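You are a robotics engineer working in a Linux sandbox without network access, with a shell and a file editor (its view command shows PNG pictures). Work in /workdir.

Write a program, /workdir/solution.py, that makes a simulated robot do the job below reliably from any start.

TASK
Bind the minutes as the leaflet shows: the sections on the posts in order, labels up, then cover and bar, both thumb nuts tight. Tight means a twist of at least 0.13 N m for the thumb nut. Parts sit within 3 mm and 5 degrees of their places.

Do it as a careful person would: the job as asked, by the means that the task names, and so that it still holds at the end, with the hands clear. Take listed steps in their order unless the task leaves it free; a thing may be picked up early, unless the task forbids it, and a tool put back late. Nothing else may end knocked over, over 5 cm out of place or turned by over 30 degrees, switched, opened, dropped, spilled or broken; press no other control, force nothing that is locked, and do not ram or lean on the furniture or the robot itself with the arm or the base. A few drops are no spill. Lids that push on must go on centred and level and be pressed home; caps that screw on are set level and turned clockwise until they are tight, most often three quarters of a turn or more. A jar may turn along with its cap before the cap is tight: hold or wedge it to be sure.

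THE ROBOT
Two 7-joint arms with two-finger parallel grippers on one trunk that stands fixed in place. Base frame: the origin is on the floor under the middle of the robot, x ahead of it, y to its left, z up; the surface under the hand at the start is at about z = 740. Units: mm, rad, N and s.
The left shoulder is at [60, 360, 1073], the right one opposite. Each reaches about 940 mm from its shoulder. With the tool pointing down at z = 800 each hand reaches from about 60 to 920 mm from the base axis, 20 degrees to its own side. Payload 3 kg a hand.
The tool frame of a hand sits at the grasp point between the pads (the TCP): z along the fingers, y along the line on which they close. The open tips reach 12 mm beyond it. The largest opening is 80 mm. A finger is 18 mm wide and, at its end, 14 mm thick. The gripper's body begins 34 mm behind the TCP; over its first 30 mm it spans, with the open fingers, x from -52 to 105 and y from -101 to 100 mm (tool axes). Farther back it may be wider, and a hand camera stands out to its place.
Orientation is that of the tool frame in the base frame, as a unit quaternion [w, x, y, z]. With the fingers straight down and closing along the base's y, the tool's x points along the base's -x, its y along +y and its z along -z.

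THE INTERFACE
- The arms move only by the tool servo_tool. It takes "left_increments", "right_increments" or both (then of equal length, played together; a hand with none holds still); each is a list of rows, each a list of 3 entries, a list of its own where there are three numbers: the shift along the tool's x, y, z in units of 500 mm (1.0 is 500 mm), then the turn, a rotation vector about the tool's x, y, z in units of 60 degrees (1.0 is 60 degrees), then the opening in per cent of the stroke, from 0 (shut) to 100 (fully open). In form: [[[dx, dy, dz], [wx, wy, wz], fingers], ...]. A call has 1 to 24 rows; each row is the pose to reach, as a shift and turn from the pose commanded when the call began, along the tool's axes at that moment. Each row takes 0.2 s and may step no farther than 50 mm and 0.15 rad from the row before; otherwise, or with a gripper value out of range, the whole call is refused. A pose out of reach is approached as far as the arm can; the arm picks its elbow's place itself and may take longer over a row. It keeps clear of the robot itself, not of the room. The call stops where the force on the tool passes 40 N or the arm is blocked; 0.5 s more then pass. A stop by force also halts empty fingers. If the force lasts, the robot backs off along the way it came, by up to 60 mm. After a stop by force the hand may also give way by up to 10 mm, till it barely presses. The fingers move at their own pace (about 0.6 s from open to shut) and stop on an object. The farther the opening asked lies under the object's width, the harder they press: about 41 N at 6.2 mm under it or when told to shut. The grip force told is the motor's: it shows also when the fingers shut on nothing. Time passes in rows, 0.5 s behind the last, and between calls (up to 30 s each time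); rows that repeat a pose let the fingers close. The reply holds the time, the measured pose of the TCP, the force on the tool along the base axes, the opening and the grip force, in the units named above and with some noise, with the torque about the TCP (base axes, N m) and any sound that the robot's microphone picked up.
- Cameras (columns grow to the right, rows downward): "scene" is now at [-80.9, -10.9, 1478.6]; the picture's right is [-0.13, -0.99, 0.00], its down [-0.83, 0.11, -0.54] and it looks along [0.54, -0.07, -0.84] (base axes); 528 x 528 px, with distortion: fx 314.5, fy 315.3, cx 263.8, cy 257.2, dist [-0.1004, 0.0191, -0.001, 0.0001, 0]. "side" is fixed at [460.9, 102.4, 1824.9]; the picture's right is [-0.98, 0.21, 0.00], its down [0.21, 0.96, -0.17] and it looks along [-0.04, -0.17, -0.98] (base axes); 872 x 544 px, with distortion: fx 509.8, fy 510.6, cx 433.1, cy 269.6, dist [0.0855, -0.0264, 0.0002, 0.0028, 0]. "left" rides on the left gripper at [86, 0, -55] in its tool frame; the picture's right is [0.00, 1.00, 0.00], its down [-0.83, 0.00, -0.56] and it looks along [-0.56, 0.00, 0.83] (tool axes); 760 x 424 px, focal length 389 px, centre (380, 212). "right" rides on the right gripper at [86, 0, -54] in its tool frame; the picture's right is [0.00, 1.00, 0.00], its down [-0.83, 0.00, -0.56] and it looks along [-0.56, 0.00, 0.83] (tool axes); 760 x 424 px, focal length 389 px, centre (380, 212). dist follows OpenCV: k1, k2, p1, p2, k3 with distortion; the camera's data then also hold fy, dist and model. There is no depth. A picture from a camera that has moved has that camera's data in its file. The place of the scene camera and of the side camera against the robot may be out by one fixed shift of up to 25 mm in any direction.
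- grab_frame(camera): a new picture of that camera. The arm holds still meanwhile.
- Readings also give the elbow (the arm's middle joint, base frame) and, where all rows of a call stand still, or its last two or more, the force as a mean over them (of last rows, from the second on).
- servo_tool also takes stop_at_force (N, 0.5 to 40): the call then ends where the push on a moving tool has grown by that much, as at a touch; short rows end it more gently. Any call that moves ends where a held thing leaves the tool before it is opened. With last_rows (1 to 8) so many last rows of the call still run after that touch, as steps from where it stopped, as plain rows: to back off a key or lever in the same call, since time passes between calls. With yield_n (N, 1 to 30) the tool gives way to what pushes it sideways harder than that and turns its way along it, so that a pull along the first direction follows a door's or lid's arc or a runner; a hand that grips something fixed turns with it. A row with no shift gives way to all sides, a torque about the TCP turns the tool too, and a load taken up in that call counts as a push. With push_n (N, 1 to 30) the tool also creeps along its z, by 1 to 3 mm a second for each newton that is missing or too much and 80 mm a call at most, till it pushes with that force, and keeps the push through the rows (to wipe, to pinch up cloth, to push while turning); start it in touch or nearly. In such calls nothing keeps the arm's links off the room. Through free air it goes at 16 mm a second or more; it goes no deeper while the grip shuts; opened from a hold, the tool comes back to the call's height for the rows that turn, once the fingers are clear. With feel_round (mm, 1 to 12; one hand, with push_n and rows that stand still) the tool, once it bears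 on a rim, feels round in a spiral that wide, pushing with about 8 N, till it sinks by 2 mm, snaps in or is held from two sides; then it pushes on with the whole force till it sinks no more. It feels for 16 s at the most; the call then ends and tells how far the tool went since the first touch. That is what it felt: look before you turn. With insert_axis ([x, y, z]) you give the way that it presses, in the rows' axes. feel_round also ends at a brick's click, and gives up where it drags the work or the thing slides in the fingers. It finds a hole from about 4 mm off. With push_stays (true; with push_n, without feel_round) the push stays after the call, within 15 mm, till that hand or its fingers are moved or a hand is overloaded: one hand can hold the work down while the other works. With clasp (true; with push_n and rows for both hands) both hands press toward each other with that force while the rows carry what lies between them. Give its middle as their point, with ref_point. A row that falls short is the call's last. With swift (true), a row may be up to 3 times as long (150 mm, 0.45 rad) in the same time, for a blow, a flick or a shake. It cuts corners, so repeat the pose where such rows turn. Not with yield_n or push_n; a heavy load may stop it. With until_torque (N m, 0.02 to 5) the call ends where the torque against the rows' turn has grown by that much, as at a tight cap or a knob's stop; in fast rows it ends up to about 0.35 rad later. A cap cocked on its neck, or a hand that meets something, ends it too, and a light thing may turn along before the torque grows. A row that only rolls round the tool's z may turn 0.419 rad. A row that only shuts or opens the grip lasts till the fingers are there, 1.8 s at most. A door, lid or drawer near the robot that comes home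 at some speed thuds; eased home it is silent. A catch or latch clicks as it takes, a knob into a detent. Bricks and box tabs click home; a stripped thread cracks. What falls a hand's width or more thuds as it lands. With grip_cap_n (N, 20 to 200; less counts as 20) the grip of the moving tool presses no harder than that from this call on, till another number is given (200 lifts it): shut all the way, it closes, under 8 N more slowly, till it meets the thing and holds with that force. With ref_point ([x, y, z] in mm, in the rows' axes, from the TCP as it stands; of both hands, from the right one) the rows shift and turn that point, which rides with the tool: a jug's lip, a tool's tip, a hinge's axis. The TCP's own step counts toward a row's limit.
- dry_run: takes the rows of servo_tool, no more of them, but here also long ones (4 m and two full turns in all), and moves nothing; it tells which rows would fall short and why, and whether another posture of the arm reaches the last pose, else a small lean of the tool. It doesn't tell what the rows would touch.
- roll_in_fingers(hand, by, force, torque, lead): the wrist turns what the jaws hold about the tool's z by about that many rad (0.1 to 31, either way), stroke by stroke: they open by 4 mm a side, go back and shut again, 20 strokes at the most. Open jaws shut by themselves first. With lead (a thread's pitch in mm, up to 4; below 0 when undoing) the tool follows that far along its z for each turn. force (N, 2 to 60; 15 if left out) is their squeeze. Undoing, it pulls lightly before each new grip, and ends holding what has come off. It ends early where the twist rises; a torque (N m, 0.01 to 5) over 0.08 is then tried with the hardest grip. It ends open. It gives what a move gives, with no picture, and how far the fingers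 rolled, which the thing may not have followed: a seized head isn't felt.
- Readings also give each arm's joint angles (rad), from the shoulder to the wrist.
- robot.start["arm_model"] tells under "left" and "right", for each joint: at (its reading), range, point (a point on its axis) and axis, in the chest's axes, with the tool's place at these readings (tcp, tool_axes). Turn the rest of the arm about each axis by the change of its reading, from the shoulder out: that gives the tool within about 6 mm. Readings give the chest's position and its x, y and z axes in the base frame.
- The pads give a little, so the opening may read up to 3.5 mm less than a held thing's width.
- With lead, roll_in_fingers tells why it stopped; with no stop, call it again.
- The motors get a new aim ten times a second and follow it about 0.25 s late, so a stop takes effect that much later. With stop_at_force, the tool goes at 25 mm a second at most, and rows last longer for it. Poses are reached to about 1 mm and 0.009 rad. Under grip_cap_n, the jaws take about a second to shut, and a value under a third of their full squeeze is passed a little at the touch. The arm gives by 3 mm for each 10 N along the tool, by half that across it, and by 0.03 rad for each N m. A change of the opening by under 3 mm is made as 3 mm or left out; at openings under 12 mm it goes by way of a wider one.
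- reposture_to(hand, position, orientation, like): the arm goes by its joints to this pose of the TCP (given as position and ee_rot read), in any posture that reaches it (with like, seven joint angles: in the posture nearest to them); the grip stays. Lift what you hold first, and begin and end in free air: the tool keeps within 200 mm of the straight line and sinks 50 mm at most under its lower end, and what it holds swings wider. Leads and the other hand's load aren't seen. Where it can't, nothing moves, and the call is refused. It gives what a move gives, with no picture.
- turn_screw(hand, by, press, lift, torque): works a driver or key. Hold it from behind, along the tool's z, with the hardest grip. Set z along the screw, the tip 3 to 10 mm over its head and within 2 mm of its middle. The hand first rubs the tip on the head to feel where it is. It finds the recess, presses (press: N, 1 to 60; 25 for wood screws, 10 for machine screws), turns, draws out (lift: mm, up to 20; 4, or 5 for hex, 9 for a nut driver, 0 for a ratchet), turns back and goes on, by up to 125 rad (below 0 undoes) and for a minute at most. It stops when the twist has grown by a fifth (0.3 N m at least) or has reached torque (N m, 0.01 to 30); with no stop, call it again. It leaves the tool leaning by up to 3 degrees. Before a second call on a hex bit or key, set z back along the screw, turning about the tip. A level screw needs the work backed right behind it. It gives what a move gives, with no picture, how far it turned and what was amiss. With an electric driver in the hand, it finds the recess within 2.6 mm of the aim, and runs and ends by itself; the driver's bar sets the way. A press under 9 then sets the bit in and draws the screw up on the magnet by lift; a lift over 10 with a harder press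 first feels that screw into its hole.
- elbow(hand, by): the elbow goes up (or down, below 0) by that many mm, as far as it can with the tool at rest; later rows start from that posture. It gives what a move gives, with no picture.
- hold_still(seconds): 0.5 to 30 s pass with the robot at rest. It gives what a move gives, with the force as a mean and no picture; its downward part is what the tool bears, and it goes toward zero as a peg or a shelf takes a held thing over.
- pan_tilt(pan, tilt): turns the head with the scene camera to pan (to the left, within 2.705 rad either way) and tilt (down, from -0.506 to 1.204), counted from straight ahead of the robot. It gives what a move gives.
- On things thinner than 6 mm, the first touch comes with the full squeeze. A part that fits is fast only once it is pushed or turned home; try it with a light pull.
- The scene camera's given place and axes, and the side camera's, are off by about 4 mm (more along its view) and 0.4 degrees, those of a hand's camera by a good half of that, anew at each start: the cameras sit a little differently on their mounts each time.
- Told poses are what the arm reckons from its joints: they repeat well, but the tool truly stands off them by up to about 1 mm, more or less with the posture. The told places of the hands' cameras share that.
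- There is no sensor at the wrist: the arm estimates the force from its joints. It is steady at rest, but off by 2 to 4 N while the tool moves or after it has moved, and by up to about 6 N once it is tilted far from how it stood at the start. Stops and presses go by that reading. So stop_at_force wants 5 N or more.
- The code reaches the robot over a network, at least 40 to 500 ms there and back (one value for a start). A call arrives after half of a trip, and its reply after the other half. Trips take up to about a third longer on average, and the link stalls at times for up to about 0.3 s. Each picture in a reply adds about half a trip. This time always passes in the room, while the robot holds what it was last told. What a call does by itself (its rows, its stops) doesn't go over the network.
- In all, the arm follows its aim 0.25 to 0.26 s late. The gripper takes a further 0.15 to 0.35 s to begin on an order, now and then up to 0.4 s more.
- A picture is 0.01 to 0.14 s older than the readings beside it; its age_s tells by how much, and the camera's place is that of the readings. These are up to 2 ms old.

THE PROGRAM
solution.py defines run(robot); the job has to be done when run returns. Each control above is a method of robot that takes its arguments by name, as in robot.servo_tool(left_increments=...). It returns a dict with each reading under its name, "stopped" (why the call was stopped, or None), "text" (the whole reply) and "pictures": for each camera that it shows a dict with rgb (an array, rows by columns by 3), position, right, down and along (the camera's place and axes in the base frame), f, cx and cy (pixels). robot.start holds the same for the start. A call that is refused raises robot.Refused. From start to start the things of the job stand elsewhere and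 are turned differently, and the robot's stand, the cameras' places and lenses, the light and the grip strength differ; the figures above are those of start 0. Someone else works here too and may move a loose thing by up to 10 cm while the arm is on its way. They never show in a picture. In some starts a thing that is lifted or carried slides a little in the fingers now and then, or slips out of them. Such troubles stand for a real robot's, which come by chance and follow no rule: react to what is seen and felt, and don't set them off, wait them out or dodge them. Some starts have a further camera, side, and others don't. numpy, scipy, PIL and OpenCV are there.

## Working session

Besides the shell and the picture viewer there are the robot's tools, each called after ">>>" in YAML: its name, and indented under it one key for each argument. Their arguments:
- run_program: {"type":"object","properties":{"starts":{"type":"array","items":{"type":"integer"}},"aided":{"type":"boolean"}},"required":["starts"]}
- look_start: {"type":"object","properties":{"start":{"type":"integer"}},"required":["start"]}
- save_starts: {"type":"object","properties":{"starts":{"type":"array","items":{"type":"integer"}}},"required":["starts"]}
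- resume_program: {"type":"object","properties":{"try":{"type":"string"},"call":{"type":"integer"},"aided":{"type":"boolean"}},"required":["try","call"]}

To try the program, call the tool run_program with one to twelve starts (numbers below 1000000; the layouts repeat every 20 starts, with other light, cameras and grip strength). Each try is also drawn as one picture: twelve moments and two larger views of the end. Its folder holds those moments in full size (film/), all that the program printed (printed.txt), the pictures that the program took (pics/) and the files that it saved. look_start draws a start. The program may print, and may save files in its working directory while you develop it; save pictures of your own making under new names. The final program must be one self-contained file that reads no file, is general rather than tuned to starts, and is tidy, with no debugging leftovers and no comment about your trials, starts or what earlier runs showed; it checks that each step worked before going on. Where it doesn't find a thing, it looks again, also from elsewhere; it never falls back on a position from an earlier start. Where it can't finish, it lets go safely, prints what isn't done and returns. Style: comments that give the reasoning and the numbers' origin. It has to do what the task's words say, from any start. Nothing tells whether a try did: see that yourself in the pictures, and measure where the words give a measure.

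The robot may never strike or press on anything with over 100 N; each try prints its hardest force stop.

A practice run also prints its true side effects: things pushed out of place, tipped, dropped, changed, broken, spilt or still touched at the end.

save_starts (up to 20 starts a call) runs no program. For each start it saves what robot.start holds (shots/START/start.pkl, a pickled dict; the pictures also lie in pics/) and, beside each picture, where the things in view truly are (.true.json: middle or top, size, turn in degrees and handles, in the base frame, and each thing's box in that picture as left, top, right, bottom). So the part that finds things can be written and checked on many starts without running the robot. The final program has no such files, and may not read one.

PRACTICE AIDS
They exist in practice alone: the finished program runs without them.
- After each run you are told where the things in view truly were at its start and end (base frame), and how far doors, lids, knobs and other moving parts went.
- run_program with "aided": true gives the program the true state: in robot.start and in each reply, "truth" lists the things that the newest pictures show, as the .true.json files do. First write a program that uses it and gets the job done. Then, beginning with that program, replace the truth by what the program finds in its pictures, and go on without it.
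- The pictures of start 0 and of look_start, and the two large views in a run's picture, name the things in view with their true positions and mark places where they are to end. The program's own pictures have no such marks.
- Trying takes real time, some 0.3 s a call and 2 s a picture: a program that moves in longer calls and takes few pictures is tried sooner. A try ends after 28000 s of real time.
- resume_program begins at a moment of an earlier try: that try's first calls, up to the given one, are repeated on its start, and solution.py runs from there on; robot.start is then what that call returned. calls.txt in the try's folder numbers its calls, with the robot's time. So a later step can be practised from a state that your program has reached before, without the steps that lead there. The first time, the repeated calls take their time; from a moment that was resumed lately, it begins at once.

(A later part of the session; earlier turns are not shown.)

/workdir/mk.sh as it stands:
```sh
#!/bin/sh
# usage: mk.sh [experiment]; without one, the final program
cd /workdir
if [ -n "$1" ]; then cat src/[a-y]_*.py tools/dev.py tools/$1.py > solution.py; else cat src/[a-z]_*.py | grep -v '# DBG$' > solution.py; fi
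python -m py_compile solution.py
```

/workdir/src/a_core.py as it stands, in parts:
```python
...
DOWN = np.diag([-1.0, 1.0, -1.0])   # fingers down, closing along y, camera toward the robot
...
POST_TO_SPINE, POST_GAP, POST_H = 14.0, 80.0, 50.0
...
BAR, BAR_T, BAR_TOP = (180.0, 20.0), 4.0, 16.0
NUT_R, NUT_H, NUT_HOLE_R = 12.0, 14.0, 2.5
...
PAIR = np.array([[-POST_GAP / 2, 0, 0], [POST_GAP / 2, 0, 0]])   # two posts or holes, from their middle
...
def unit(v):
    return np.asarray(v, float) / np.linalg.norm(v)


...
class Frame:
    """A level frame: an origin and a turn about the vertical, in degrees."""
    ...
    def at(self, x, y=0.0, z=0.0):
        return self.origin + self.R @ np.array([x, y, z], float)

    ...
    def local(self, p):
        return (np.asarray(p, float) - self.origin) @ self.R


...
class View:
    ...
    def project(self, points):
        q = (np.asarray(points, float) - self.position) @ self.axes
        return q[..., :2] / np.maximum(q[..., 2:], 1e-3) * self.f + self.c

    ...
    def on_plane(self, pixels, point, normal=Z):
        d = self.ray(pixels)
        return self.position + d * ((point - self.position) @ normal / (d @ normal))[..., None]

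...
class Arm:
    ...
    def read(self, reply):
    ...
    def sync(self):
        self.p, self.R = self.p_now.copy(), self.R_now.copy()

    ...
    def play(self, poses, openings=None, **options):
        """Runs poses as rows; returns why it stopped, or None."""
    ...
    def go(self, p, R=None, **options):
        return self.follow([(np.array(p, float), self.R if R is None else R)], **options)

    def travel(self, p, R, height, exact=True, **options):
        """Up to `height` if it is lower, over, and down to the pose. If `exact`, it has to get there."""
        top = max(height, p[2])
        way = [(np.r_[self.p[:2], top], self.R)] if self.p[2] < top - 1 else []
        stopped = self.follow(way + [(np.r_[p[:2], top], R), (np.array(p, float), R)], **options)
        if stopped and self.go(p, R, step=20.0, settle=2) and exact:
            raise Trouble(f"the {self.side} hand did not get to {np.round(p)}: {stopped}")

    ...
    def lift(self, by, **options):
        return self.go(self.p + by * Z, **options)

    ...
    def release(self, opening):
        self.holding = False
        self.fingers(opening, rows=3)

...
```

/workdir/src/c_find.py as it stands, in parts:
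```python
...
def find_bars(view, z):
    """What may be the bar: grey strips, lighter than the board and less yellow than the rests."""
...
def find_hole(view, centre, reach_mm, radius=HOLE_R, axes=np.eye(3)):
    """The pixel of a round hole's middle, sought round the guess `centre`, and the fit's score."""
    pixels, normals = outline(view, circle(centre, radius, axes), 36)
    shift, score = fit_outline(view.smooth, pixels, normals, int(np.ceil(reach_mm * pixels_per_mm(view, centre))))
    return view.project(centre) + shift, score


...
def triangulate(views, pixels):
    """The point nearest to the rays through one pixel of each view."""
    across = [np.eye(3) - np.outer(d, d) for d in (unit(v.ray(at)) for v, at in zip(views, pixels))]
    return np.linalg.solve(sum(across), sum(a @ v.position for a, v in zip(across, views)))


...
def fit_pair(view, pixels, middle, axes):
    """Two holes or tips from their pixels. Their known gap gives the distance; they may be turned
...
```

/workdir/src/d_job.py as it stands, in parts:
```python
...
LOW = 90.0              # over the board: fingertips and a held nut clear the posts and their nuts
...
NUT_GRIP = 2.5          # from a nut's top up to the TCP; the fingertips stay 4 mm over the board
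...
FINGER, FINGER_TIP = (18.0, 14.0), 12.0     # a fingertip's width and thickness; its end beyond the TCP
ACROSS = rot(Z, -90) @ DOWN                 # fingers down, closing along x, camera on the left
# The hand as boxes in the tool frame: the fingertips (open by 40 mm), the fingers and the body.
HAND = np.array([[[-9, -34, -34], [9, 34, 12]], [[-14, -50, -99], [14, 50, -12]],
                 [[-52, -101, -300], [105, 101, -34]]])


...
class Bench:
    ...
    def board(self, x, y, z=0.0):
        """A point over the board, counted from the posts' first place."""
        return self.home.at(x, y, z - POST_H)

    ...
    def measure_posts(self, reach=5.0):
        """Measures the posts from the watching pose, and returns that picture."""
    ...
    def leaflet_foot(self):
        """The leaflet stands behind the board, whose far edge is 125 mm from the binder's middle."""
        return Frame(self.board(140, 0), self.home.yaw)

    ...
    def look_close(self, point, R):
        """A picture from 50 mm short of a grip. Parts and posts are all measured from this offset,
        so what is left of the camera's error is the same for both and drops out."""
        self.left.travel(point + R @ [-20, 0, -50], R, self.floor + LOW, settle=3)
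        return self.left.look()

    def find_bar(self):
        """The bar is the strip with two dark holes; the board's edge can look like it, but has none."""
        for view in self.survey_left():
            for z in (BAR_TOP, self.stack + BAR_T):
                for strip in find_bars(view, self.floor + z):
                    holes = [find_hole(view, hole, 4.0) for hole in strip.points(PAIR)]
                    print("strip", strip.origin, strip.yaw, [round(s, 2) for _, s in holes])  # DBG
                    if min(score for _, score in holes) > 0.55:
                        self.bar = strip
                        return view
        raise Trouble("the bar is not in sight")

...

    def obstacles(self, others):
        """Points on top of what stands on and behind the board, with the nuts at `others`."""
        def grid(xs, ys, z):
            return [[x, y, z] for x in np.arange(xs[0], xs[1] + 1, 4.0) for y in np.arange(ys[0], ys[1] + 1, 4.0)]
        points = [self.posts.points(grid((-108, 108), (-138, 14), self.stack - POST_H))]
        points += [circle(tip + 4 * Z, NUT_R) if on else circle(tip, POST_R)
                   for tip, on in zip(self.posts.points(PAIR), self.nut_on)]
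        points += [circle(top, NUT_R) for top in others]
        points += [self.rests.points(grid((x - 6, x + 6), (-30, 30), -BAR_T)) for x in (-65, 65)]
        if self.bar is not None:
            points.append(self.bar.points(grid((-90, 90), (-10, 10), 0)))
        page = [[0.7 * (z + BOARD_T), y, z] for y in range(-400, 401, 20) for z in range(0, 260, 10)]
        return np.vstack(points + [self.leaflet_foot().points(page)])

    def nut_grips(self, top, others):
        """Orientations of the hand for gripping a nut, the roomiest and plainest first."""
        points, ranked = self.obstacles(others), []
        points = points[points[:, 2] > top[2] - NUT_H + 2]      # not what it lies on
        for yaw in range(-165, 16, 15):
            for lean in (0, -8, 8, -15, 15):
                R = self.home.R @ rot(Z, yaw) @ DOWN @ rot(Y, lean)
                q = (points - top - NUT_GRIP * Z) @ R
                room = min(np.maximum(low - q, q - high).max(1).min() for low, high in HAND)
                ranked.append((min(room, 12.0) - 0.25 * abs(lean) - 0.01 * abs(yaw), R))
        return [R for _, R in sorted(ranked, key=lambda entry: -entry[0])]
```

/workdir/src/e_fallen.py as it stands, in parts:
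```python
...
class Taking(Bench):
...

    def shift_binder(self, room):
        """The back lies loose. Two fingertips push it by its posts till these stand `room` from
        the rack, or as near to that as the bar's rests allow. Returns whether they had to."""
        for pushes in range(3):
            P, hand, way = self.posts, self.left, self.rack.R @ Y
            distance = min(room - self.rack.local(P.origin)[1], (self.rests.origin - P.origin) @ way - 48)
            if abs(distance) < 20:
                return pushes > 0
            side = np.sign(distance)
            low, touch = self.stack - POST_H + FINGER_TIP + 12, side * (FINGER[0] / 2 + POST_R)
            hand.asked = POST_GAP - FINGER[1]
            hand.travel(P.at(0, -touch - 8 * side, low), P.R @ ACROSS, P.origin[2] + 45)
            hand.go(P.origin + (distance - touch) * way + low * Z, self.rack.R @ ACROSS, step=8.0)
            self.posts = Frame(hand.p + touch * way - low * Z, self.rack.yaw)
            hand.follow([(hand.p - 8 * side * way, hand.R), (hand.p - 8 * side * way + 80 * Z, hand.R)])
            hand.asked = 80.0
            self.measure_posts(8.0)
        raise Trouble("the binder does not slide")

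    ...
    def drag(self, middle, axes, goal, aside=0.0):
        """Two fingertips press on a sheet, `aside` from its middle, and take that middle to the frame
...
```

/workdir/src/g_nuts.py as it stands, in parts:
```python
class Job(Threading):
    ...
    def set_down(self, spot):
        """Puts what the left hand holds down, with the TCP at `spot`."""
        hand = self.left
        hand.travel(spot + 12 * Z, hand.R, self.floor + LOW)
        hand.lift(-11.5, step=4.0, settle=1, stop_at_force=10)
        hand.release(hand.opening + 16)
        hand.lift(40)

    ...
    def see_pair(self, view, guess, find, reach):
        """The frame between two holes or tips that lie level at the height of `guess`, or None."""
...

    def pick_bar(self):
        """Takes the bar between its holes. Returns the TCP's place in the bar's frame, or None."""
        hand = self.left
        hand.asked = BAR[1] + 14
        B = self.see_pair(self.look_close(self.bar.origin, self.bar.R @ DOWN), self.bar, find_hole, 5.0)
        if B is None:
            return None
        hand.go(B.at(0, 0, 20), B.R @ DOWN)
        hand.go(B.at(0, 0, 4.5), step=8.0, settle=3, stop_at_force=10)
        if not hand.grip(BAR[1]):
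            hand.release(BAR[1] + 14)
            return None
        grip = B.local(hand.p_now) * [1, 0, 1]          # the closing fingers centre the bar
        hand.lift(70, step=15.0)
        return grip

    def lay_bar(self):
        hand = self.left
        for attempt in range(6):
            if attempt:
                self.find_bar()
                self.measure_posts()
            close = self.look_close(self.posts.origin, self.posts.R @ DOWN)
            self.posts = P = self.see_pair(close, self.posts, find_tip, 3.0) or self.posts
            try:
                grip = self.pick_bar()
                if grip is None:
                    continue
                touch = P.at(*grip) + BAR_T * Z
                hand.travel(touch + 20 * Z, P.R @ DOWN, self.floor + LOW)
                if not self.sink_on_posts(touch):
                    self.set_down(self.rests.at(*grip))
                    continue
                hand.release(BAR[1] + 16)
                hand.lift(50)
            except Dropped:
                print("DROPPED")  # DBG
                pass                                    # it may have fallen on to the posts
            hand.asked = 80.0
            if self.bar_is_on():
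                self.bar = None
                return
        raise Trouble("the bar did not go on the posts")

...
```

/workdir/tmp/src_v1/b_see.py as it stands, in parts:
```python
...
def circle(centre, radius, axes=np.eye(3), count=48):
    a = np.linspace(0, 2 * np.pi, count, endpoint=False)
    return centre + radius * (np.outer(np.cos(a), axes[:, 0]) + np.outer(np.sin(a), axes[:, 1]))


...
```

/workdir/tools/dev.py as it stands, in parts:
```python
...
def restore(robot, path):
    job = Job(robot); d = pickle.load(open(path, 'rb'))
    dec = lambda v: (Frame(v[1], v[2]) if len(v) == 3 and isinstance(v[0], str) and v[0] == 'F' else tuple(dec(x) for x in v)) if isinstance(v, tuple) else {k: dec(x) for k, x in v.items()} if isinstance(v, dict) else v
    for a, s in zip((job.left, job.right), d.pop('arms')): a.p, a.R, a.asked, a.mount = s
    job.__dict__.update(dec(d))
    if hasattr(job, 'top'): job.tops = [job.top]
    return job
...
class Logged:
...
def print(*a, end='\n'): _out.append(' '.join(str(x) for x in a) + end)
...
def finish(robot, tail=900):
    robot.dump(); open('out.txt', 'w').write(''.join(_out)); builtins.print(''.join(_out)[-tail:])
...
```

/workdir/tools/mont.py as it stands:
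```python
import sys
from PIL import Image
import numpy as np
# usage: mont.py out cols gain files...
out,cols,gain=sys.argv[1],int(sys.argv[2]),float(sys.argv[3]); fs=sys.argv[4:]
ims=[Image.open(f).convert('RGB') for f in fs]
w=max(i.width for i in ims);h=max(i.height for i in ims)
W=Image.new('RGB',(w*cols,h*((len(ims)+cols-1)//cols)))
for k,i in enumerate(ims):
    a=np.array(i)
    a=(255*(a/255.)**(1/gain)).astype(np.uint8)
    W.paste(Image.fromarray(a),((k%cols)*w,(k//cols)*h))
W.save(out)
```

>>> run_program:
  starts: [0]
  aided: true

```text
start 0: the program ran to its end; ended at 16 s after 7 calls; force stops 1, the hardest at 40 N; side effects: none; picture: runs/062_start0/film.png
truly, at the start (base frame, mm): orange section middle [408.0, -268.0, 829.0], turned 41.0 degrees; purple section middle [408.0, -385.0, 829.0], turned 40.0 degrees; blue section middle [408.0, -190.0, 829.0], turned 40.0 degrees; green section middle [408.0, -307.0, 829.0], turned 39.0 degrees; yellow section middle [408.0, -229.0, 829.0], turned 38.0 degrees; red section middle [408.0, -346.0, 829.0], turned 38.0 degrees; binder cover middle [408.0, -424.0, 825.0], turned -52.0 degrees; clamp bar middle [418.0, 160.0, 763.0], turned -90.0 degrees; thumb nut middle [484.0, 328.0, 756.0], turned 1.0 degrees; thumb nut middle [319.0, 235.0, 756.0], turned 61.0 degrees; binder back middle [423.0, -30.0, 774.0], turned -90.0 degrees; binder leaflet middle [715.0, -41.0, 873.0], turned -79.0 degrees; binding board middle [388.0, -50.0, 764.0], turned -90.0 degrees; white lead middle [494.0, -640.0, 743.0]; white plug middle [585.0, -604.0, 747.0], turned -90.0 degrees; white plug middle [585.0, -676.0, 747.0], turned -90.0 degrees
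truly, at the end (base frame, mm): orange section middle [408.0, -268.0, 829.0], turned 41.0 degrees; purple section middle [408.0, -385.0, 829.0], turned 40.0 degrees; blue section middle [408.0, -190.0, 829.0], turned 40.0 degrees; green section middle [408.0, -307.0, 829.0], turned 39.0 degrees; yellow section middle [408.0, -229.0, 829.0], turned 38.0 degrees; red section middle [408.0, -346.0, 829.0], turned 38.0 degrees; binder cover middle [408.0, -424.0, 825.0], turned -52.0 degrees; clamp bar middle [418.0, 160.0, 763.0], turned -90.0 degrees; thumb nut middle [484.0, 328.0, 756.0], turned 1.0 degrees; thumb nut middle [319.0, 235.0, 756.0], turned 61.0 degrees; binder back middle [423.0, -30.0, 774.0], turned -90.0 degrees; binding board middle [388.0, -50.0, 764.0], turned -90.0 degrees; binder leaflet middle [715.0, -41.0, 873.0], turned -79.0 degrees
[ 449.6  180.1 1132.5] [ 0. -1. -0.] [ 449.3 -149.7 1099.9]
[ 449.1  179.5 1132.6] [ 0. -1. -0.] [ 449.6 -150.  1100.2]
```

```bash
cd /workdir && python tools/mont.py tmp/m.png 1 1.3 runs/062_start0/hand0.png runs/062_start0/hand1.png; cat runs/062_start0/calls.txt
```

```text
1 3.4 s servo_tool
2 4.6 s servo_tool
3 9.4 s servo_tool
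4 9.4 s grab_frame
5 13.5 s servo_tool
6 15.6 s servo_tool
7 15.7 s grab_frame
```

View /workdir/tmp/m.png

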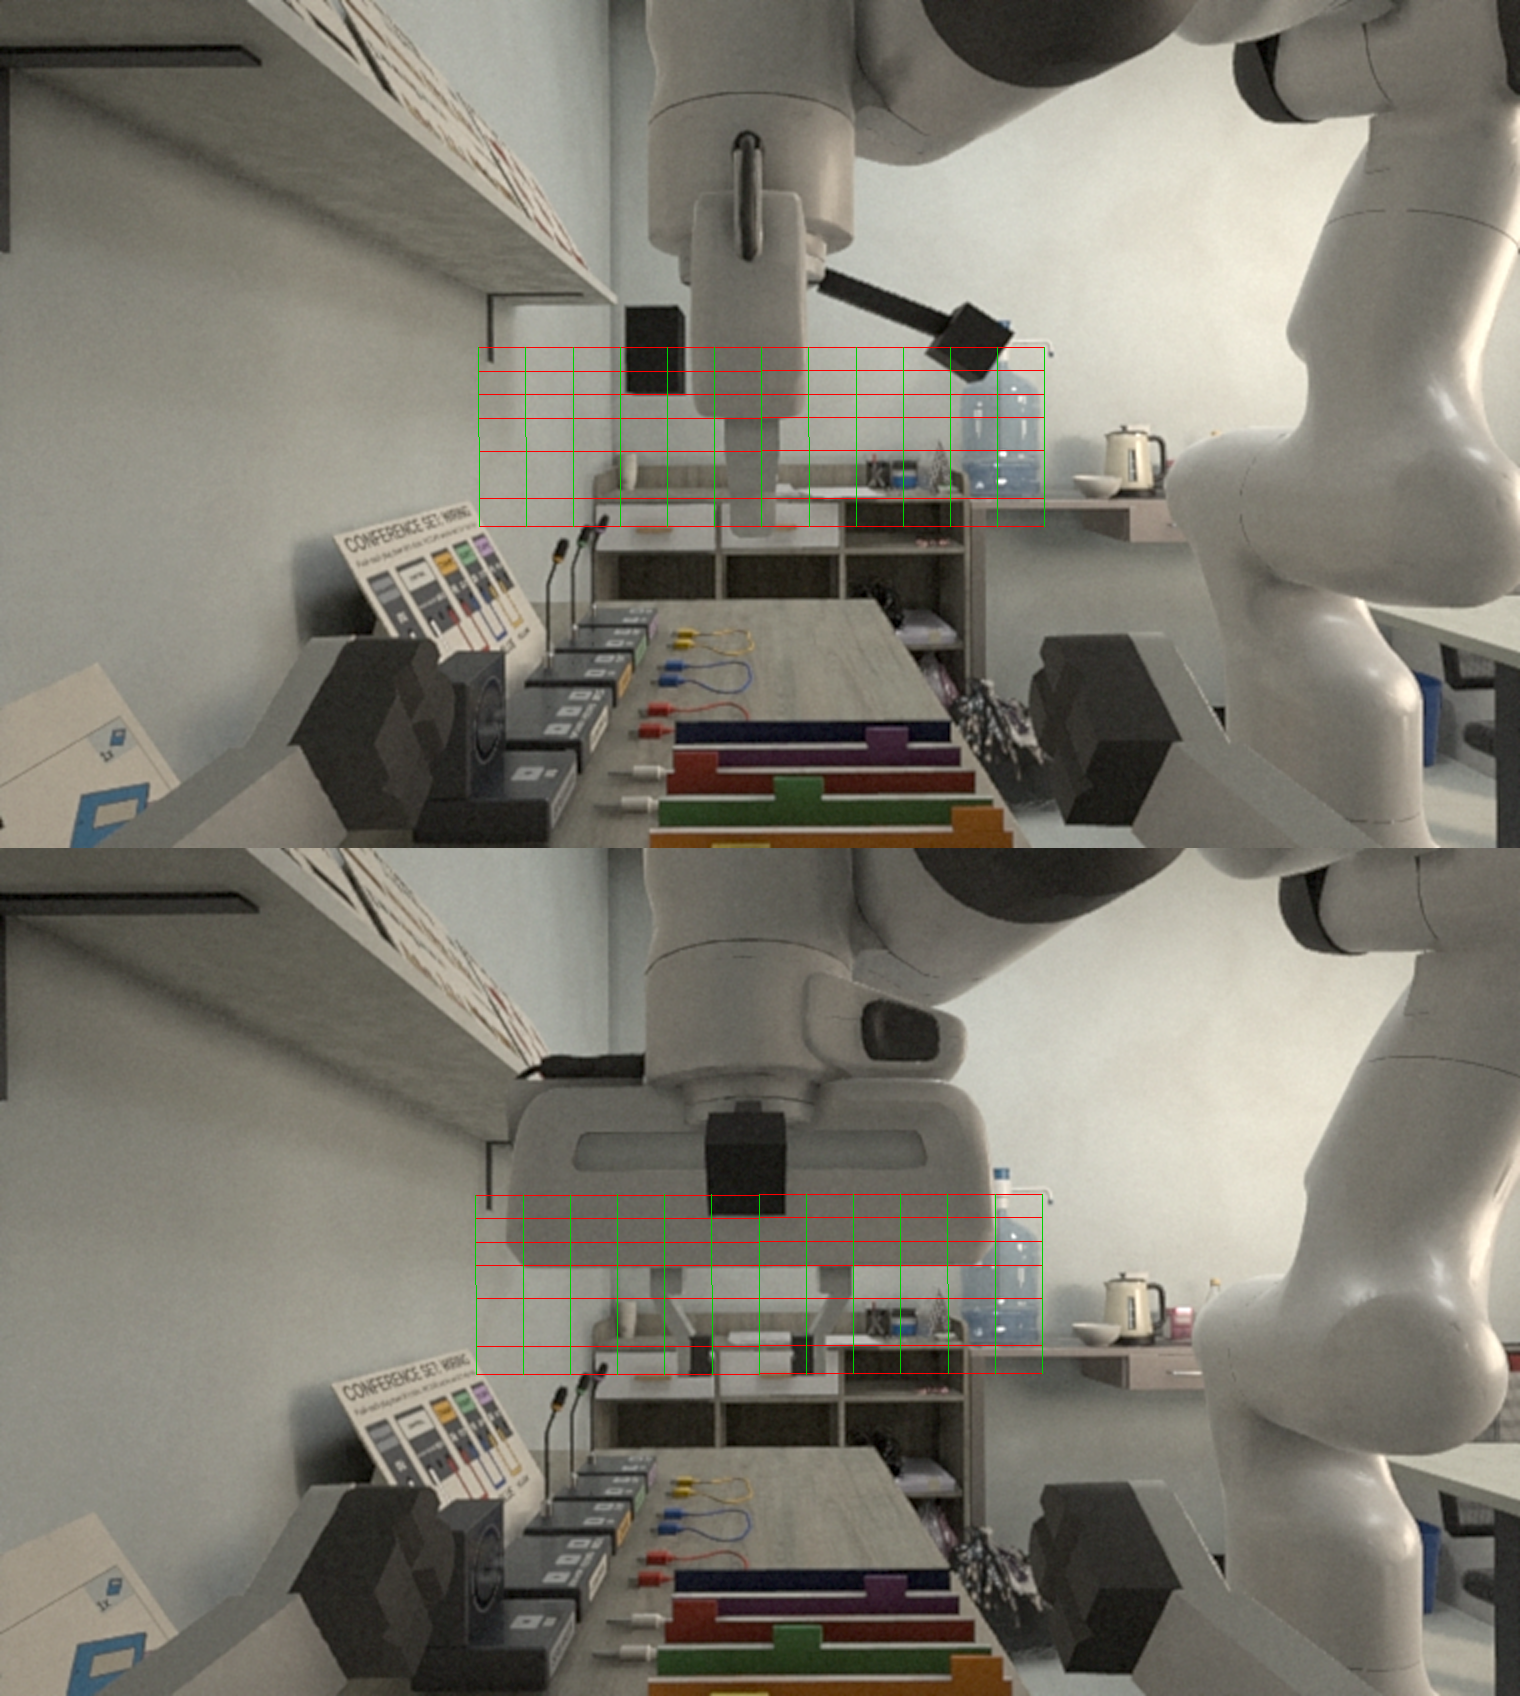

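```bash
cd /workdir && python - <<'EOF'
import re
p='src/d_job.py'; s=open(p).read()
s=s.replace('''# The hand as boxes in the tool frame: the fingertips (open by 40 mm), the fingers and the body.
HAND = np.array([[[-9, -34, -34], [9, 34, 12]], [[-14, -50, -99], [14, 50, -12]],
                 [[-52, -101, -300], [105, 101, -34]]])
''','''# The hand as boxes in the tool frame: fingertips (open by 40 mm), fingers, body, camera and wrist.
HAND = np.array([[[-9, -34, -34], [9, 34, 12]], [[-11, -47, -99], [11, 47, -10]],
                 [[-22, -101, -99], [22, 101, -34]], [[-52, -16, -99], [105, 16, -44]],
                 [[-52, -101, -300], [105, 101, -80]]])


def room(points, p, R):
    """How far the hand at this pose stays from all the points; below 0 if it would meet one."""
    q = (points - p) @ R
    return min(np.maximum(low - q, q - high).max(1).min() for low, high in HAND)
''')
s=s.replace('''            for z in (BAR_TOP, self.stack + BAR_T):
                for strip in find_bars(view, self.floor + z):
                    holes = [find_hole(view, hole, 4.0) for hole in strip.points(PAIR)]
                    print("strip", strip.origin, strip.yaw, [round(s, 2) for _, s in holes])  # DBG
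                    if min(score for _, score in holes) > 0.55:
                        self.bar = strip
                        return view
''','''            for z in levels[:2]:
                for strip in find_bars(view, z):
                    pixels, scores = zip(*(find_hole(view, hole, 4.0) for hole in strip.points(PAIR)))
                    print("strip", strip.origin, strip.yaw, np.round(scores, 2))  # DBG
                    if min(scores) > 0.55:
                        middle, _ = fit_pair(view, np.array(pixels), strip.origin, strip.R)
                        level = min(levels, key=lambda level: abs(level - middle[2])) if self.rests else z
                        print("level", middle[2] - self.floor)  # DBG
                        self.bar = Frame(view.on_plane(view.project(middle), level * Z), strip.yaw)
                        return
''')
s=s.replace('''        """The bar is the strip with two dark holes; the board's edge can look like it, but has none."""
''','''        """The bar is the strip with two dark holes; the board's edge can look like it, but has none.
        Once it has been moved, the holes' gap tells whether it lies on its rests, the cover or the board."""
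        levels = self.floor + np.array([BAR_TOP, self.stack + BAR_T, BAR_T])
''')
s=s.replace('''    def obstacles(self, others):
        """Points on top of what stands on and behind the board, with the nuts at `others`."""
''','''    def obstacles(self, ground, nuts, bar=None):
        """Points on top of what stands higher than `ground` on and behind the board."""
''')
s=s.replace('''        points += [circle(top, NUT_R) for top in others]
''','''        points += [circle(top, NUT_R) for top in nuts]
''')
s=s.replace('''        if self.bar is not None:
            points.append(self.bar.points(grid((-90, 90), (-10, 10), 0)))
''','''        if bar is not None:
            points.append(bar.points(grid((-90, 90), (-10, 10), 0)))
''')
s=s.replace('''        return np.vstack(points + [self.leaflet_foot().points(page)])
''','''        points = np.vstack(points + [self.leaflet_foot().points(page)])
        return points[points[:, 2] > ground + 2]
''')
s=s.replace('''        points, ranked = self.obstacles(others), []
        points = points[points[:, 2] > top[2] - NUT_H + 2]      # not what it lies on
''','''        points, ranked = self.obstacles(top[2] - NUT_H, others, self.bar), []
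''')
s=s.replace('''                q = (points - top - NUT_GRIP * Z) @ R
                room = min(np.maximum(low - q, q - high).max(1).min() for low, high in HAND)
                ranked.append((min(room, 12.0) - 0.25 * abs(lean) - 0.01 * abs(yaw), R))
''','''                ranked.append((min(room(points, top + NUT_GRIP * Z, R), 12.0) - 0.25 * abs(lean) - 0.01 * abs(yaw), R))
''')
open(p,'w').write(s)

p='src/e_fallen.py'; s=open(p).read()
s=s.replace('def shift_binder(self, room):','def shift_binder(self, away):').replace('till these stand `room` from','till these stand `away` from').replace('distance = min(room - self.rack','distance = min(away - self.rack')
open(p,'w').write(s)

p='src/g_nuts.py'; s=open(p).read()
a=s.index('    def pick_bar(self):'); b=s.index('    def lay_bar(self):')
s=s[:a]+'''    def see_bar(self):
        """The middle of the bar's top and its axes, or None. Unless it lies level at the expected
        height, a second picture from beside it tells each hole's height."""
        guess = self.bar
        views = [self.look_close(guess.origin, guess.R @ DOWN)]
        level = self.see_pair(views[0], guess, find_hole, 5.0)
        if level is not None:
            return level.origin, level.R
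        views.append(self.look_close(guess.at(0, 50, 20), guess.R @ DOWN))
        a, b = (triangulate(views, [find_hole(view, hole, 10.0)[0] for view in views]) for hole in guess.points(PAIR))
        print("sloped", self.posts.local([a, b]).round(1), np.linalg.norm(b - a).round(1))  # DBG
        if abs(np.linalg.norm(b - a) - POST_GAP) > 2:
            return None
        along, across = unit(b - a), unit(np.cross(Z, b - a))
        return (a + b) / 2, np.column_stack([along, across, np.cross(along, across)])

    def pick_bar(self, middle, axes):
        """Takes the bar between its holes. Returns the TCP's place in the bar's frame, or None."""
        hand, R = self.left, axes @ DOWN
        ground = self.floor + self.stack * (middle[2] > self.floor + self.stack)
        points = self.obstacles(ground, self.nuts)
        grips = [middle + axes @ [x, 0, 4.5] for x in (0, -12, 12, -24, 24)]
        grips = [np.r_[p[:2], max(p[2], ground + FINGER_TIP + 0.7)] for p in grips]
        p = max(grips, key=lambda p: min(room(points, p, R), 4.0))
        print("bar grip", (p - middle) @ axes, room(points, p, R))  # DBG
        # Where the spine leaves no room for a finger, it is drawn out to halfway before the rests.
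        if room(points, p, R) < 0 and self.drag(middle + 3 * axes[:, 1], axes, Frame(self.posts.at(0, 75), self.posts.yaw)):
            return None
        hand.travel(p + 15 * Z, R, hand.p[2] - 25)
        hand.go(p, step=8.0, settle=3, stop_at_force=10)
        if not hand.grip(BAR[1]):
            hand.release(BAR[1] + 14)
            return None
        grip = (hand.p_now - middle) @ axes * [1, 0, 1]         # the closing fingers centre the bar
        hand.go(np.r_[hand.p[:2], self.floor + LOW], step=15.0)
        return grip

'''+s[b:]
s=s.replace('''            try:
                grip = self.pick_bar()
                if grip is None:
''','''            try:
                hand.asked = BAR[1] + 14
                seen = self.see_bar()
                grip = seen and self.pick_bar(*seen)
                if grip is None:
''')
open(p,'w').write(s)
EOF
cat > tools/x13.py <<'EOF'
def run(robot):
    robot = Logged(robot); job = restore(robot, '/workdir/runs/061_start300/end.pkl')
    for a in (job.left, job.right): a.read(robot.start); a.sync(); a.asked = a.opening
    try:
        job.left.asked = 80.
        job.find_bar(); job.measure_posts()
        job.lay_bar(); print('LAID', robot.n)
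    except Exception as e:
        print('FAILED at call', robot.n, traceback.format_exc()[-400:])
    finish(robot, 1500)
EOF
./mk.sh x13 && echo BUILT
```

```text
BUILT
```

>>> resume_program:
  try: "061_start300"
  call: 208
  aided: true

```text
start 300: the program ran to its end; ended at 442 s after 57 calls; force stops 0; side effects: none; picture: runs/063_start300/film.png
truly, at the start (base frame, mm): orange section middle [408.0, -268.0, 829.0], turned 41.0 degrees; purple section middle [408.0, -385.0, 829.0], turned 40.0 degrees; blue section middle [408.0, -190.0, 829.0], turned 40.0 degrees; green section middle [408.0, -307.0, 829.0], turned 39.0 degrees; yellow section middle [408.0, -229.0, 829.0], turned 38.0 degrees; red section middle [408.0, -346.0, 829.0], turned 38.0 degrees; binder cover middle [408.0, -424.0, 825.0], turned -52.0 degrees; clamp bar middle [418.0, 160.0, 763.0], turned -90.0 degrees; thumb nut middle [484.0, 328.0, 756.0], turned 1.0 degrees; thumb nut middle [319.0, 235.0, 756.0], turned 61.0 degrees; binder leaflet middle [715.0, -41.0, 873.0], turned -79.0 degrees; binding board middle [388.0, -50.0, 764.0], turned -90.0 degrees; binder back middle [423.0, -30.0, 774.0], turned -90.0 degrees; white lead middle [494.0, -640.0, 743.0]; white plug middle [585.0, -604.0, 747.0], turned -90.0 degrees
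truly, at the end (base frame, mm): orange section middle [422.0, -36.0, 755.0], turned -90.0 degrees; purple section middle [423.0, -36.0, 760.0], turned -90.0 degrees; blue section middle [423.0, -36.0, 765.0], turned -90.0 degrees; green section middle [423.0, -36.0, 770.0], turned -90.0 degrees; yellow section middle [423.0, -37.0, 775.0], turned -90.0 degrees; red section middle [422.0, -37.0, 780.0], turned -90.0 degrees; binder cover middle [423.0, -31.0, 784.0], turned -90.0 degrees; clamp bar middle [423.0, 31.0, 788.0], turned 90.0 degrees; thumb nut middle [484.0, 328.0, 756.0], turned 0.0 degrees; thumb nut middle [319.0, 235.0, 756.0], turned 61.0 degrees; binder back middle [423.0, -30.0, 774.0], turned -90.0 degrees; binding board middle [388.0, -50.0, 764.0], turned -90.0 degrees; binder leaflet middle [715.0, -41.0, 873.0], turned -79.0 degrees; white lead middle [494.0, -640.0, 743.0]; white plug middle [585.0, -604.0, 747.0], turned -90.0 degrees; white plug middle [585.0, -676.0, 747.0], turned -90.0 degrees
8.7] -10.211412274056796
off [ -0.8 -47.2  -0.1]
!! 10 drag stopped in row 5 (left hand): the force on the tool changed by as much as was asked; the c []
!! 11 drag stopped in row 4 (left hand): the force on the tool changed by as much as was asked; the c []
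strip [420.87  65.51 764.5 ] -2.6297454833984375 [0.76 0.77]
level 4.172583831151655
posts [ 0.3  0.5 -0.2] -0.19 [0.72, 0.78]
pair [-0.3 -0.7  0. ] 80.0 [0.66, 0.74]
pair [-0.2 -0.   0. ] 80.0 [0.55, 0.7]
bar grip [-24.   -0.    8.7] -10.141577753775147
off [ -0.1 -41.1  -2.1]
!! 22 drag stopped in row 5 (left hand): the force on the tool changed by as much as was asked; the c []
strip [421.61  89.97 764.5 ] 2.1572864055633545 [0.76 0.75]
level 3.7765269971224598
posts [0.3 0.5 0. ] -0.0 [0.73, 0.79]
pair [ 0.  -0.4  0. ] 80.0 [0.6, 0.76]
pair [0.1 0.3 0. ] 80.0 [0.53, 0.7]
bar grip [24.  -0.   8.7] -3.595923302008856
off [  0.5 -15.4   2.5]
!! 34 drag stopped in row 4 (left hand): the force on the tool changed by as much as was asked; the c []
strip [421.28  98.54 764.5 ] -0.24737548828125 [0.76 0.74]
level 3.6602590409826234
posts [-0.1  0.5 -0.2] -0.05 [0.74, 0.77]
pair [-0.1 -0.5  0. ] 80.0 [0.64, 0.75]
pair [0.3 0.1 0. ] 79.8 [0.54, 0.71]
bar grip [0.  0.  8.7] 3.9160143987178273
!! 46 pick_bar stopped in row 3 (left hand): the force on the tool changed by as much as was asked; the c []
sunk [-0.3   0.49 -4.29] [ 0.1  1.1 -0.6]
posts [ 0.4  0.1 -1.4] -1.89 [0.67, 0.71]
posts [0.1 0.2 0.4] -0.15 [0.68, 0.66]
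LAID 57
```

```bash
cd /workdir && cat tools/lg.py; python tools/lg.py runs/063_start300 9 13 left bar; python tools/lg.py runs/063_start300 21 24 left bar;  python tools/lg.py runs/063_start300 33 36 left bar; python tools/lg.py runs/063_start300 45 57 left bar
```

```text
import sys,pickle,numpy as np
d=sys.argv[1]; a,b=int(sys.argv[2]),int(sys.argv[3]); side=sys.argv[4]; names=sys.argv[5:]
for e in pickle.load(open(d+'/log.pkl','rb')):
    if a<=e['n']<=b:
        r=e['reply']
        t=[(x['name'].split()[-1][:4],[int(v) for v in x['centre']],x.get('yaw'),x.get('tilt')) for x in r.get('truth',[]) if any(n in x['name'] for n in names) and 'centre' in x]
        print(e['n'],e['name'][:5],e['where'][-1],r.get('clock'),r.get(side+'_position'),r.get(side+'_force'),r.get(side+'_opening'),str(r.get('stopped') or '')[:40],*t)
9 servo drag 355.7 [423.2, 58.5, 774.4] [0.4, -0.3, 0.5] 80.1  ('bar', [423, 57, 751], 90.0, 180)
10 servo drag 357.1 [423.0, 58.8, 765.0] [0.1, 1.1, 0.3] 80.1 stopped in row 5 (left hand): the force  ('bar', [423, 57, 751], 90.0, 180)
11 servo drag 358.4 [423.0, 65.9, 765.4] [-0.5, 0.0, -0.2] 80.1 stopped in row 4 (left hand): the force  ('bar', [423, 63, 751], 87.0, 180)
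12 servo drag 359.3 [424.0, 66.9, 834.7] [1.2, -0.1, -0.4] 80.1  ('bar', [423, 63, 751], 88.0, 180)
13 servo look_from 364.1 [393.8, 182.2, 1091.9] [-0.1, 0.8, -1.4] 80.1  ('bar', [423, 63, 751], 88.0, 180)
21 servo drag 379.1 [423.7, 65.0, 773.8] [0.3, 0.1, 0.2] 80.1  ('bar', [423, 63, 751], 88.0, 180)
22 servo drag 380.6 [424.1, 64.5, 765.3] [1.4, 0.9, 1.1] 80.1 stopped in row 5 (left hand): the force  ('bar', [423, 63, 751], 88.0, 180)
23 servo drag 382.9 [423.4, 106.1, 764.7] [0.5, -1.9, 5.2] 79.9  ('bar', [425, 88, 751], 92.0, 180)
24 servo drag 383.9 [423.9, 106.9, 832.4] [1.3, 0.9, -0.8] 80.1  ('bar', [425, 88, 751], 92.0, 180)
33 servo drag 403.8 [424.2, 91.0, 772.8] [-1.2, 1.4, -0.8] 79.7  ('bar', [425, 88, 751], 92.0, 180)
34 servo drag 405.2 [425.4, 90.9, 765.4] [-0.9, 0.1, 0.5] 79.7 stopped in row 4 (left hand): the force  ('bar', [425, 88, 751], 92.0, 180)
35 servo drag 406.5 [423.3, 105.3, 765.2] [1.1, -1.8, 4.3] 79.7  ('bar', [424, 96, 751], 90.0, 180)
36 servo drag 407.5 [422.8, 106.4, 832.3] [0.3, 1.2, 0.3] 79.7  ('bar', [424, 97, 751], 90.0, 180)
45 servo pick_bar 423.6 [424.8, 96.8, 773.7] [0.0, 0.7, -0.3] 33.7  ('bar', [424, 97, 751], 90.0, 180)
46 servo pick_bar 425.1 [424.0, 95.7, 761.4] [-0.6, 1.1, 0.9] 33.5 stopped in row 3 (left hand): the force  ('bar', [424, 97, 751], 90.0, 180)
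47 servo grip 426.8 [424.0, 95.8, 761.4] [-0.2, 1.1, 0.2] 18.9  ('bar', [424, 96, 751], 90.0, 180)
48 servo pick_bar 428.6 [424.2, 96.1, 838.3] [2.0, 0.2, -0.3] 18.9  ('bar', [424, 96, 828], 90.0, 180)
49 servo lay_bar 429.8 [423.3, 31.6, 831.0] [0.1, 0.9, 0.2] 18.9  ('bar', [423, 31, 821], 90.0, 180)
50 servo sink_on_posts 431.4 [423.3, 31.7, 814.4] [0.7, 0.2, -0.8] 18.9  ('bar', [423, 32, 804], 90.0, 180)
51 servo sink_on_posts 433.7 [422.7, 31.6, 807.1] [0.1, 1.1, -0.6] 18.9  ('bar', [423, 31, 797], 90.0, 180)
52 servo release 435.3 [422.7, 31.5, 807.1] [0.0, 1.1, -0.4] 35.9  ('bar', [423, 31, 788], 90.0, 180)
53 servo lay_bar 436.2 [422.7, 31.6, 856.5] [-0.4, -0.3, 0.4] 35.9  ('bar', [423, 31, 788], 90.0, 180)
54 servo look_from 440.4 [423.4, 55.3, 890.6] [-0.2, 0.6, -0.1] 80.1  ('bar', [423, 31, 788], 90.0, 180)
55 grab_ look_from None None None None  ('bar', [423, 31, 788], 90.0, 180)
56 servo look_from 442.4 [423.2, 7.0, 890.6] [0.0, -1.3, -0.1] 80.1  ('bar', [423, 31, 788], 90.0, 180)
57 grab_ look_from None None None None  ('bar', [423, 31, 788], 90.0, 180)
```

```bash
cd /workdir && python - <<'EOF'
p='src/g_nuts.py'; s=open(p).read()
s=s.replace('''        # Where the spine leaves no room for a finger, it is drawn out to halfway before the rests.
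        if room(points, p, R) < 0 and self.drag(middle + 3 * axes[:, 1], axes, Frame(self.posts.at(0, 75), self.posts.yaw)):
            return None
''','''        if room(points, p, R) < 0:
            self.draw_out(middle, axes, 80.0 if ground == self.floor else -50.0)
            return None
''')
s=s.replace('''    def pick_bar(self, middle, axes):
''','''    def draw_out(self, middle, axes, y):
        """Where a finger has no room beside the bar, two fingertips press on it and draw it to `y`
        from the posts. The arm gives by 2 mm, which makes 7 N."""
        P, hand = self.posts, self.left
        press = middle + 3 * np.sign(y) * axes[:, 1] + (FINGER_TIP - 2) * Z
        hand.asked = 80.0
        hand.travel(press + 10 * Z, axes @ ACROSS, self.floor + LOW)
        hand.go(press, step=3.0, settle=1, stop_at_force=15)
        hand.go(np.r_[P.at(0, y)[:2], hand.p[2]], P.R @ ACROSS, step=5.0, turn=0.05, stop_at_force=15)
        hand.lift(70)

    def pick_bar(self, middle, axes):
''')
open(p,'w').write(s)
EOF
cat > tools/x14.py <<'EOF'
def run(robot):
    robot = Logged(robot); job = restore(robot, '/workdir/runs/061_start300/end.pkl')
    for a in (job.left, job.right): a.read(robot.start); a.sync(); a.asked = a.opening
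    job.bar = job.rests
    hand = job.left; play = hand.play; st = dict(s=None); lines = []
    def tb():
        t = [x for x in robot.log[-1]['reply'].get('truth', []) if 'bar' in x['name']]
        return [(job.posts.local(x['centre']).round() + [0, 0, 50], x.get('yaw'), x.get('tilt')) for x in t]
    def play2(poses, openings=None, **o):
        if st['s'] is not None and hand.holding:
            for n, (p, R) in enumerate(poses):
                if (p[2] - job.floor - 20) + (job.rests.origin[1] - p[1]) > st['s']:
                    st['s'] = None
                    m = min(len(poses), n + 4); hand.holding = False
                    play(poses[:m], [0.] * n + [34.] * (m - n))
                    lines.append(f'\n@{robot.n} from {job.posts.local(p).round()} {tb()}')
                    raise Dropped
        return play(poses, openings, **o)
    hand.play = play2
    try:
        for s in SLIST:
            st['s'] = s
            if s > 75:
                # finer rows give a finer choice of the place
                steps = hand.steps
                hand.steps = lambda way, step, turn: steps(way, min(step, 20.) if hand.holding else step, turn)
            job.lay_bar(); lines.append(f'laid {robot.n} {tb()}')
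            job.bar = Frame(job.posts.at(0, 0, job.stack + BAR_T - POST_H), job.posts.yaw)
            hand.asked = 34.
            g = job.pick_bar(*job.see_bar()); job.set_down(job.rests.at(*g)); job.bar = job.rests
    except Exception as e:
        lines.append(f'FAILED {robot.n} ' + traceback.format_exc()[-250:])
    finish(robot, 1); builtins.print(' '.join(lines))
SLIST = [30, 85, 105, 125, 145, 165, 185]
EOF
./mk.sh x14 && echo BUILT
```

```text
BUILT
```

>>> resume_program:
  try: "061_start300"
  call: 197
  aided: true

```text
start 300: the program ran to its end; ended at 454 s after 83 calls; force stops 0; side effects: none; picture: runs/064_start300/film.png
truly, at the start (base frame, mm): orange section middle [408.0, -268.0, 829.0], turned 41.0 degrees; purple section middle [408.0, -385.0, 829.0], turned 40.0 degrees; blue section middle [408.0, -190.0, 829.0], turned 40.0 degrees; green section middle [408.0, -307.0, 829.0], turned 39.0 degrees; yellow section middle [408.0, -229.0, 829.0], turned 38.0 degrees; red section middle [408.0, -346.0, 829.0], turned 38.0 degrees; binder cover middle [408.0, -424.0, 825.0], turned -52.0 degrees; clamp bar middle [418.0, 160.0, 763.0], turned -90.0 degrees; thumb nut middle [484.0, 328.0, 756.0], turned 1.0 degrees; thumb nut middle [319.0, 235.0, 756.0], turned 61.0 degrees; binder leaflet middle [715.0, -41.0, 873.0], turned -79.0 degrees; binding board middle [388.0, -50.0, 764.0], turned -90.0 degrees; binder back middle [423.0, -30.0, 774.0], turned -90.0 degrees; white lead middle [494.0, -640.0, 743.0]; white plug middle [585.0, -604.0, 747.0], turned -90.0 degrees
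truly, at the end (base frame, mm): orange section middle [422.0, -37.0, 755.0], turned -90.0 degrees; purple section middle [423.0, -37.0, 760.0], turned -90.0 degrees; blue section middle [423.0, -37.0, 765.0], turned -90.0 degrees; green section middle [423.0, -37.0, 770.0], turned -90.0 degrees; yellow section middle [423.0, -37.0, 775.0], turned -90.0 degrees; red section middle [423.0, -37.0, 780.0], turned -90.0 degrees; binder cover middle [423.0, -32.0, 784.0], turned -90.0 degrees; clamp bar middle [417.0, 159.0, 763.0], turned -91.0 degrees; thumb nut middle [484.0, 328.0, 756.0], turned 0.0 degrees; thumb nut middle [319.0, 235.0, 756.0], turned 61.0 degrees; binder back middle [423.0, -31.0, 774.0], turned -90.0 degrees; binding board middle [388.0, -50.0, 764.0], turned -90.0 degrees; binder leaflet middle [715.0, -41.0, 873.0], turned -79.0 degrees; white lead middle [494.0, -640.0, 743.0]; white plug middle [585.0, -604.0, 747.0], turned -90.0 degrees; white plug middle [585.0, -676.0, 747.0], turned -90.0 degrees



@8 from [ -6. 128.  12.] [(array([ -5., 128.,  15.]), -88.0, 0)] laid 31 [(array([ 0.,  0., 40.]), -90.0, 0)] 
@50 from [ -6. 109.  40.] [(array([ -6., 105.,  15.]), -91.0, 0)] laid 73 [(array([ 0.,  1., 40.]), -90.0, 0)] FAILED 83 steps(way, min(step, 20.) if hand.holding else step, turn)
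                                         ~~~~~^^^^^^^^^^^^^^^^^^^^^^^^^^^^^^^^^^^^^^^^^^^^^^^^^^^^^
  [Previous line repeated 989 more times]
RecursionError: maximum recursion depth exceeded
```

```bash
cd /workdir && python - <<'EOF'
p='tools/x14.py'; s=open(p).read()
a=s.index("            if s > 75:"); b=s.index("            job.lay_bar()")
s=s[:a]+s[b:]
s=s.replace("    hand.play = play2\n","    hand.play = play2\n    steps0 = hand.steps\n    hand.steps = lambda way, step, turn: steps0(way, min(step, 25.) if hand.holding and st['s'] else step, turn)\n")
s=s.replace("SLIST = [30, 85, 105, 125, 145, 165, 185]","SLIST = [105, 125, 145, 165, 185, 110, 135]")
open(p,'w').write(s)
EOF
./mk.sh x14 && echo BUILT
```

```text
BUILT
```

>>> resume_program:
  try: "061_start300"
  call: 197
  aided: true

```text
start 300: the program ran to its end; ended at 777 s after 273 calls; force stops 0; side effects: none; picture: runs/065_start300/film.png
truly, at the start (base frame, mm): orange section middle [408.0, -268.0, 829.0], turned 41.0 degrees; purple section middle [408.0, -385.0, 829.0], turned 40.0 degrees; blue section middle [408.0, -190.0, 829.0], turned 40.0 degrees; green section middle [408.0, -307.0, 829.0], turned 39.0 degrees; yellow section middle [408.0, -229.0, 829.0], turned 38.0 degrees; red section middle [408.0, -346.0, 829.0], turned 38.0 degrees; binder cover middle [408.0, -424.0, 825.0], turned -52.0 degrees; clamp bar middle [418.0, 160.0, 763.0], turned -90.0 degrees; thumb nut middle [484.0, 328.0, 756.0], turned 1.0 degrees; thumb nut middle [319.0, 235.0, 756.0], turned 61.0 degrees; binder leaflet middle [715.0, -41.0, 873.0], turned -79.0 degrees; binding board middle [388.0, -50.0, 764.0], turned -90.0 degrees; binder back middle [423.0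, -30.0, 774.0], turned -90.0 degrees; white lead middle [494.0, -640.0, 743.0]; white plug middle [585.0, -604.0, 747.0], turned -90.0 degrees
truly, at the end (base frame, mm): orange section middle [422.0, -38.0, 755.0], turned -90.0 degrees; purple section middle [423.0, -38.0, 760.0], turned -90.0 degrees; blue section middle [423.0, -38.0, 765.0], turned -90.0 degrees; green section middle [423.0, -38.0, 770.0], turned -90.0 degrees; yellow section middle [423.0, -38.0, 775.0], turned -90.0 degrees; red section middle [422.0, -38.0, 780.0], turned -90.0 degrees; binder cover middle [423.0, -33.0, 784.0], turned -90.0 degrees; clamp bar middle [421.0, 9.0, 788.0], turned -92.0 degrees; thumb nut middle [484.0, 328.0, 756.0], turned 0.0 degrees; thumb nut middle [319.0, 235.0, 756.0], turned 61.0 degrees; binder back middle [423.0, -32.0, 774.0], turned -90.0 degrees; binding board middle [388.0, -50.0, 764.0], turned -90.0 degrees; white lead middle [494.0, -640.0, 743.0]; white plug middle [585.0, -604.0, 747.0], turned -90.0 degrees; white plug middle [585.0, -676.0, 747.0], turned -90.0 degrees; loudspeaker middle [713.0, -600.0, 816.0], turned -90.0 degrees



@9 from [-4. 85. 40.] [(array([-3., 77.,  3.]), -90.0, 0)] laid 32 [(array([ 0.,  0., 40.]), -90.0, 0)] 
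@51 from [-3. 64. 40.] [(array([-3., 49.,  3.]), -91.0, 0)] laid 98 [(array([ 1.,  0., 40.]), -90.0, 0)] 
@117 from [-3. 43. 40.] [(array([-2., 43.,  3.]), -90.0, 0)] laid 176 [(array([ 0.,  0., 40.]), -90.0, 0)] 
@195 from [-1. 21. 40.] [(array([-3., 38.,  3.]), 85.0, 180)] laid 242 [(array([ 0.,  1., 40.]), 90.0, 180)] 
@261 from [-0. -0. 40.] [(array([ -2., -20.,  40.]), -92.0, 0)] FAILED 273 ot.n} {tb()}')
    ~~~~~~~~~~~^^
  File "solution.py", line 1344, in lay_bar
    self.find_bar()
    ~~~~~~~~~~~~~^^
  File "solution.py", line 811, in find_bar
    raise Trouble("the bar is not in sight")
<run_path>.Trouble: the bar is not in sight
```

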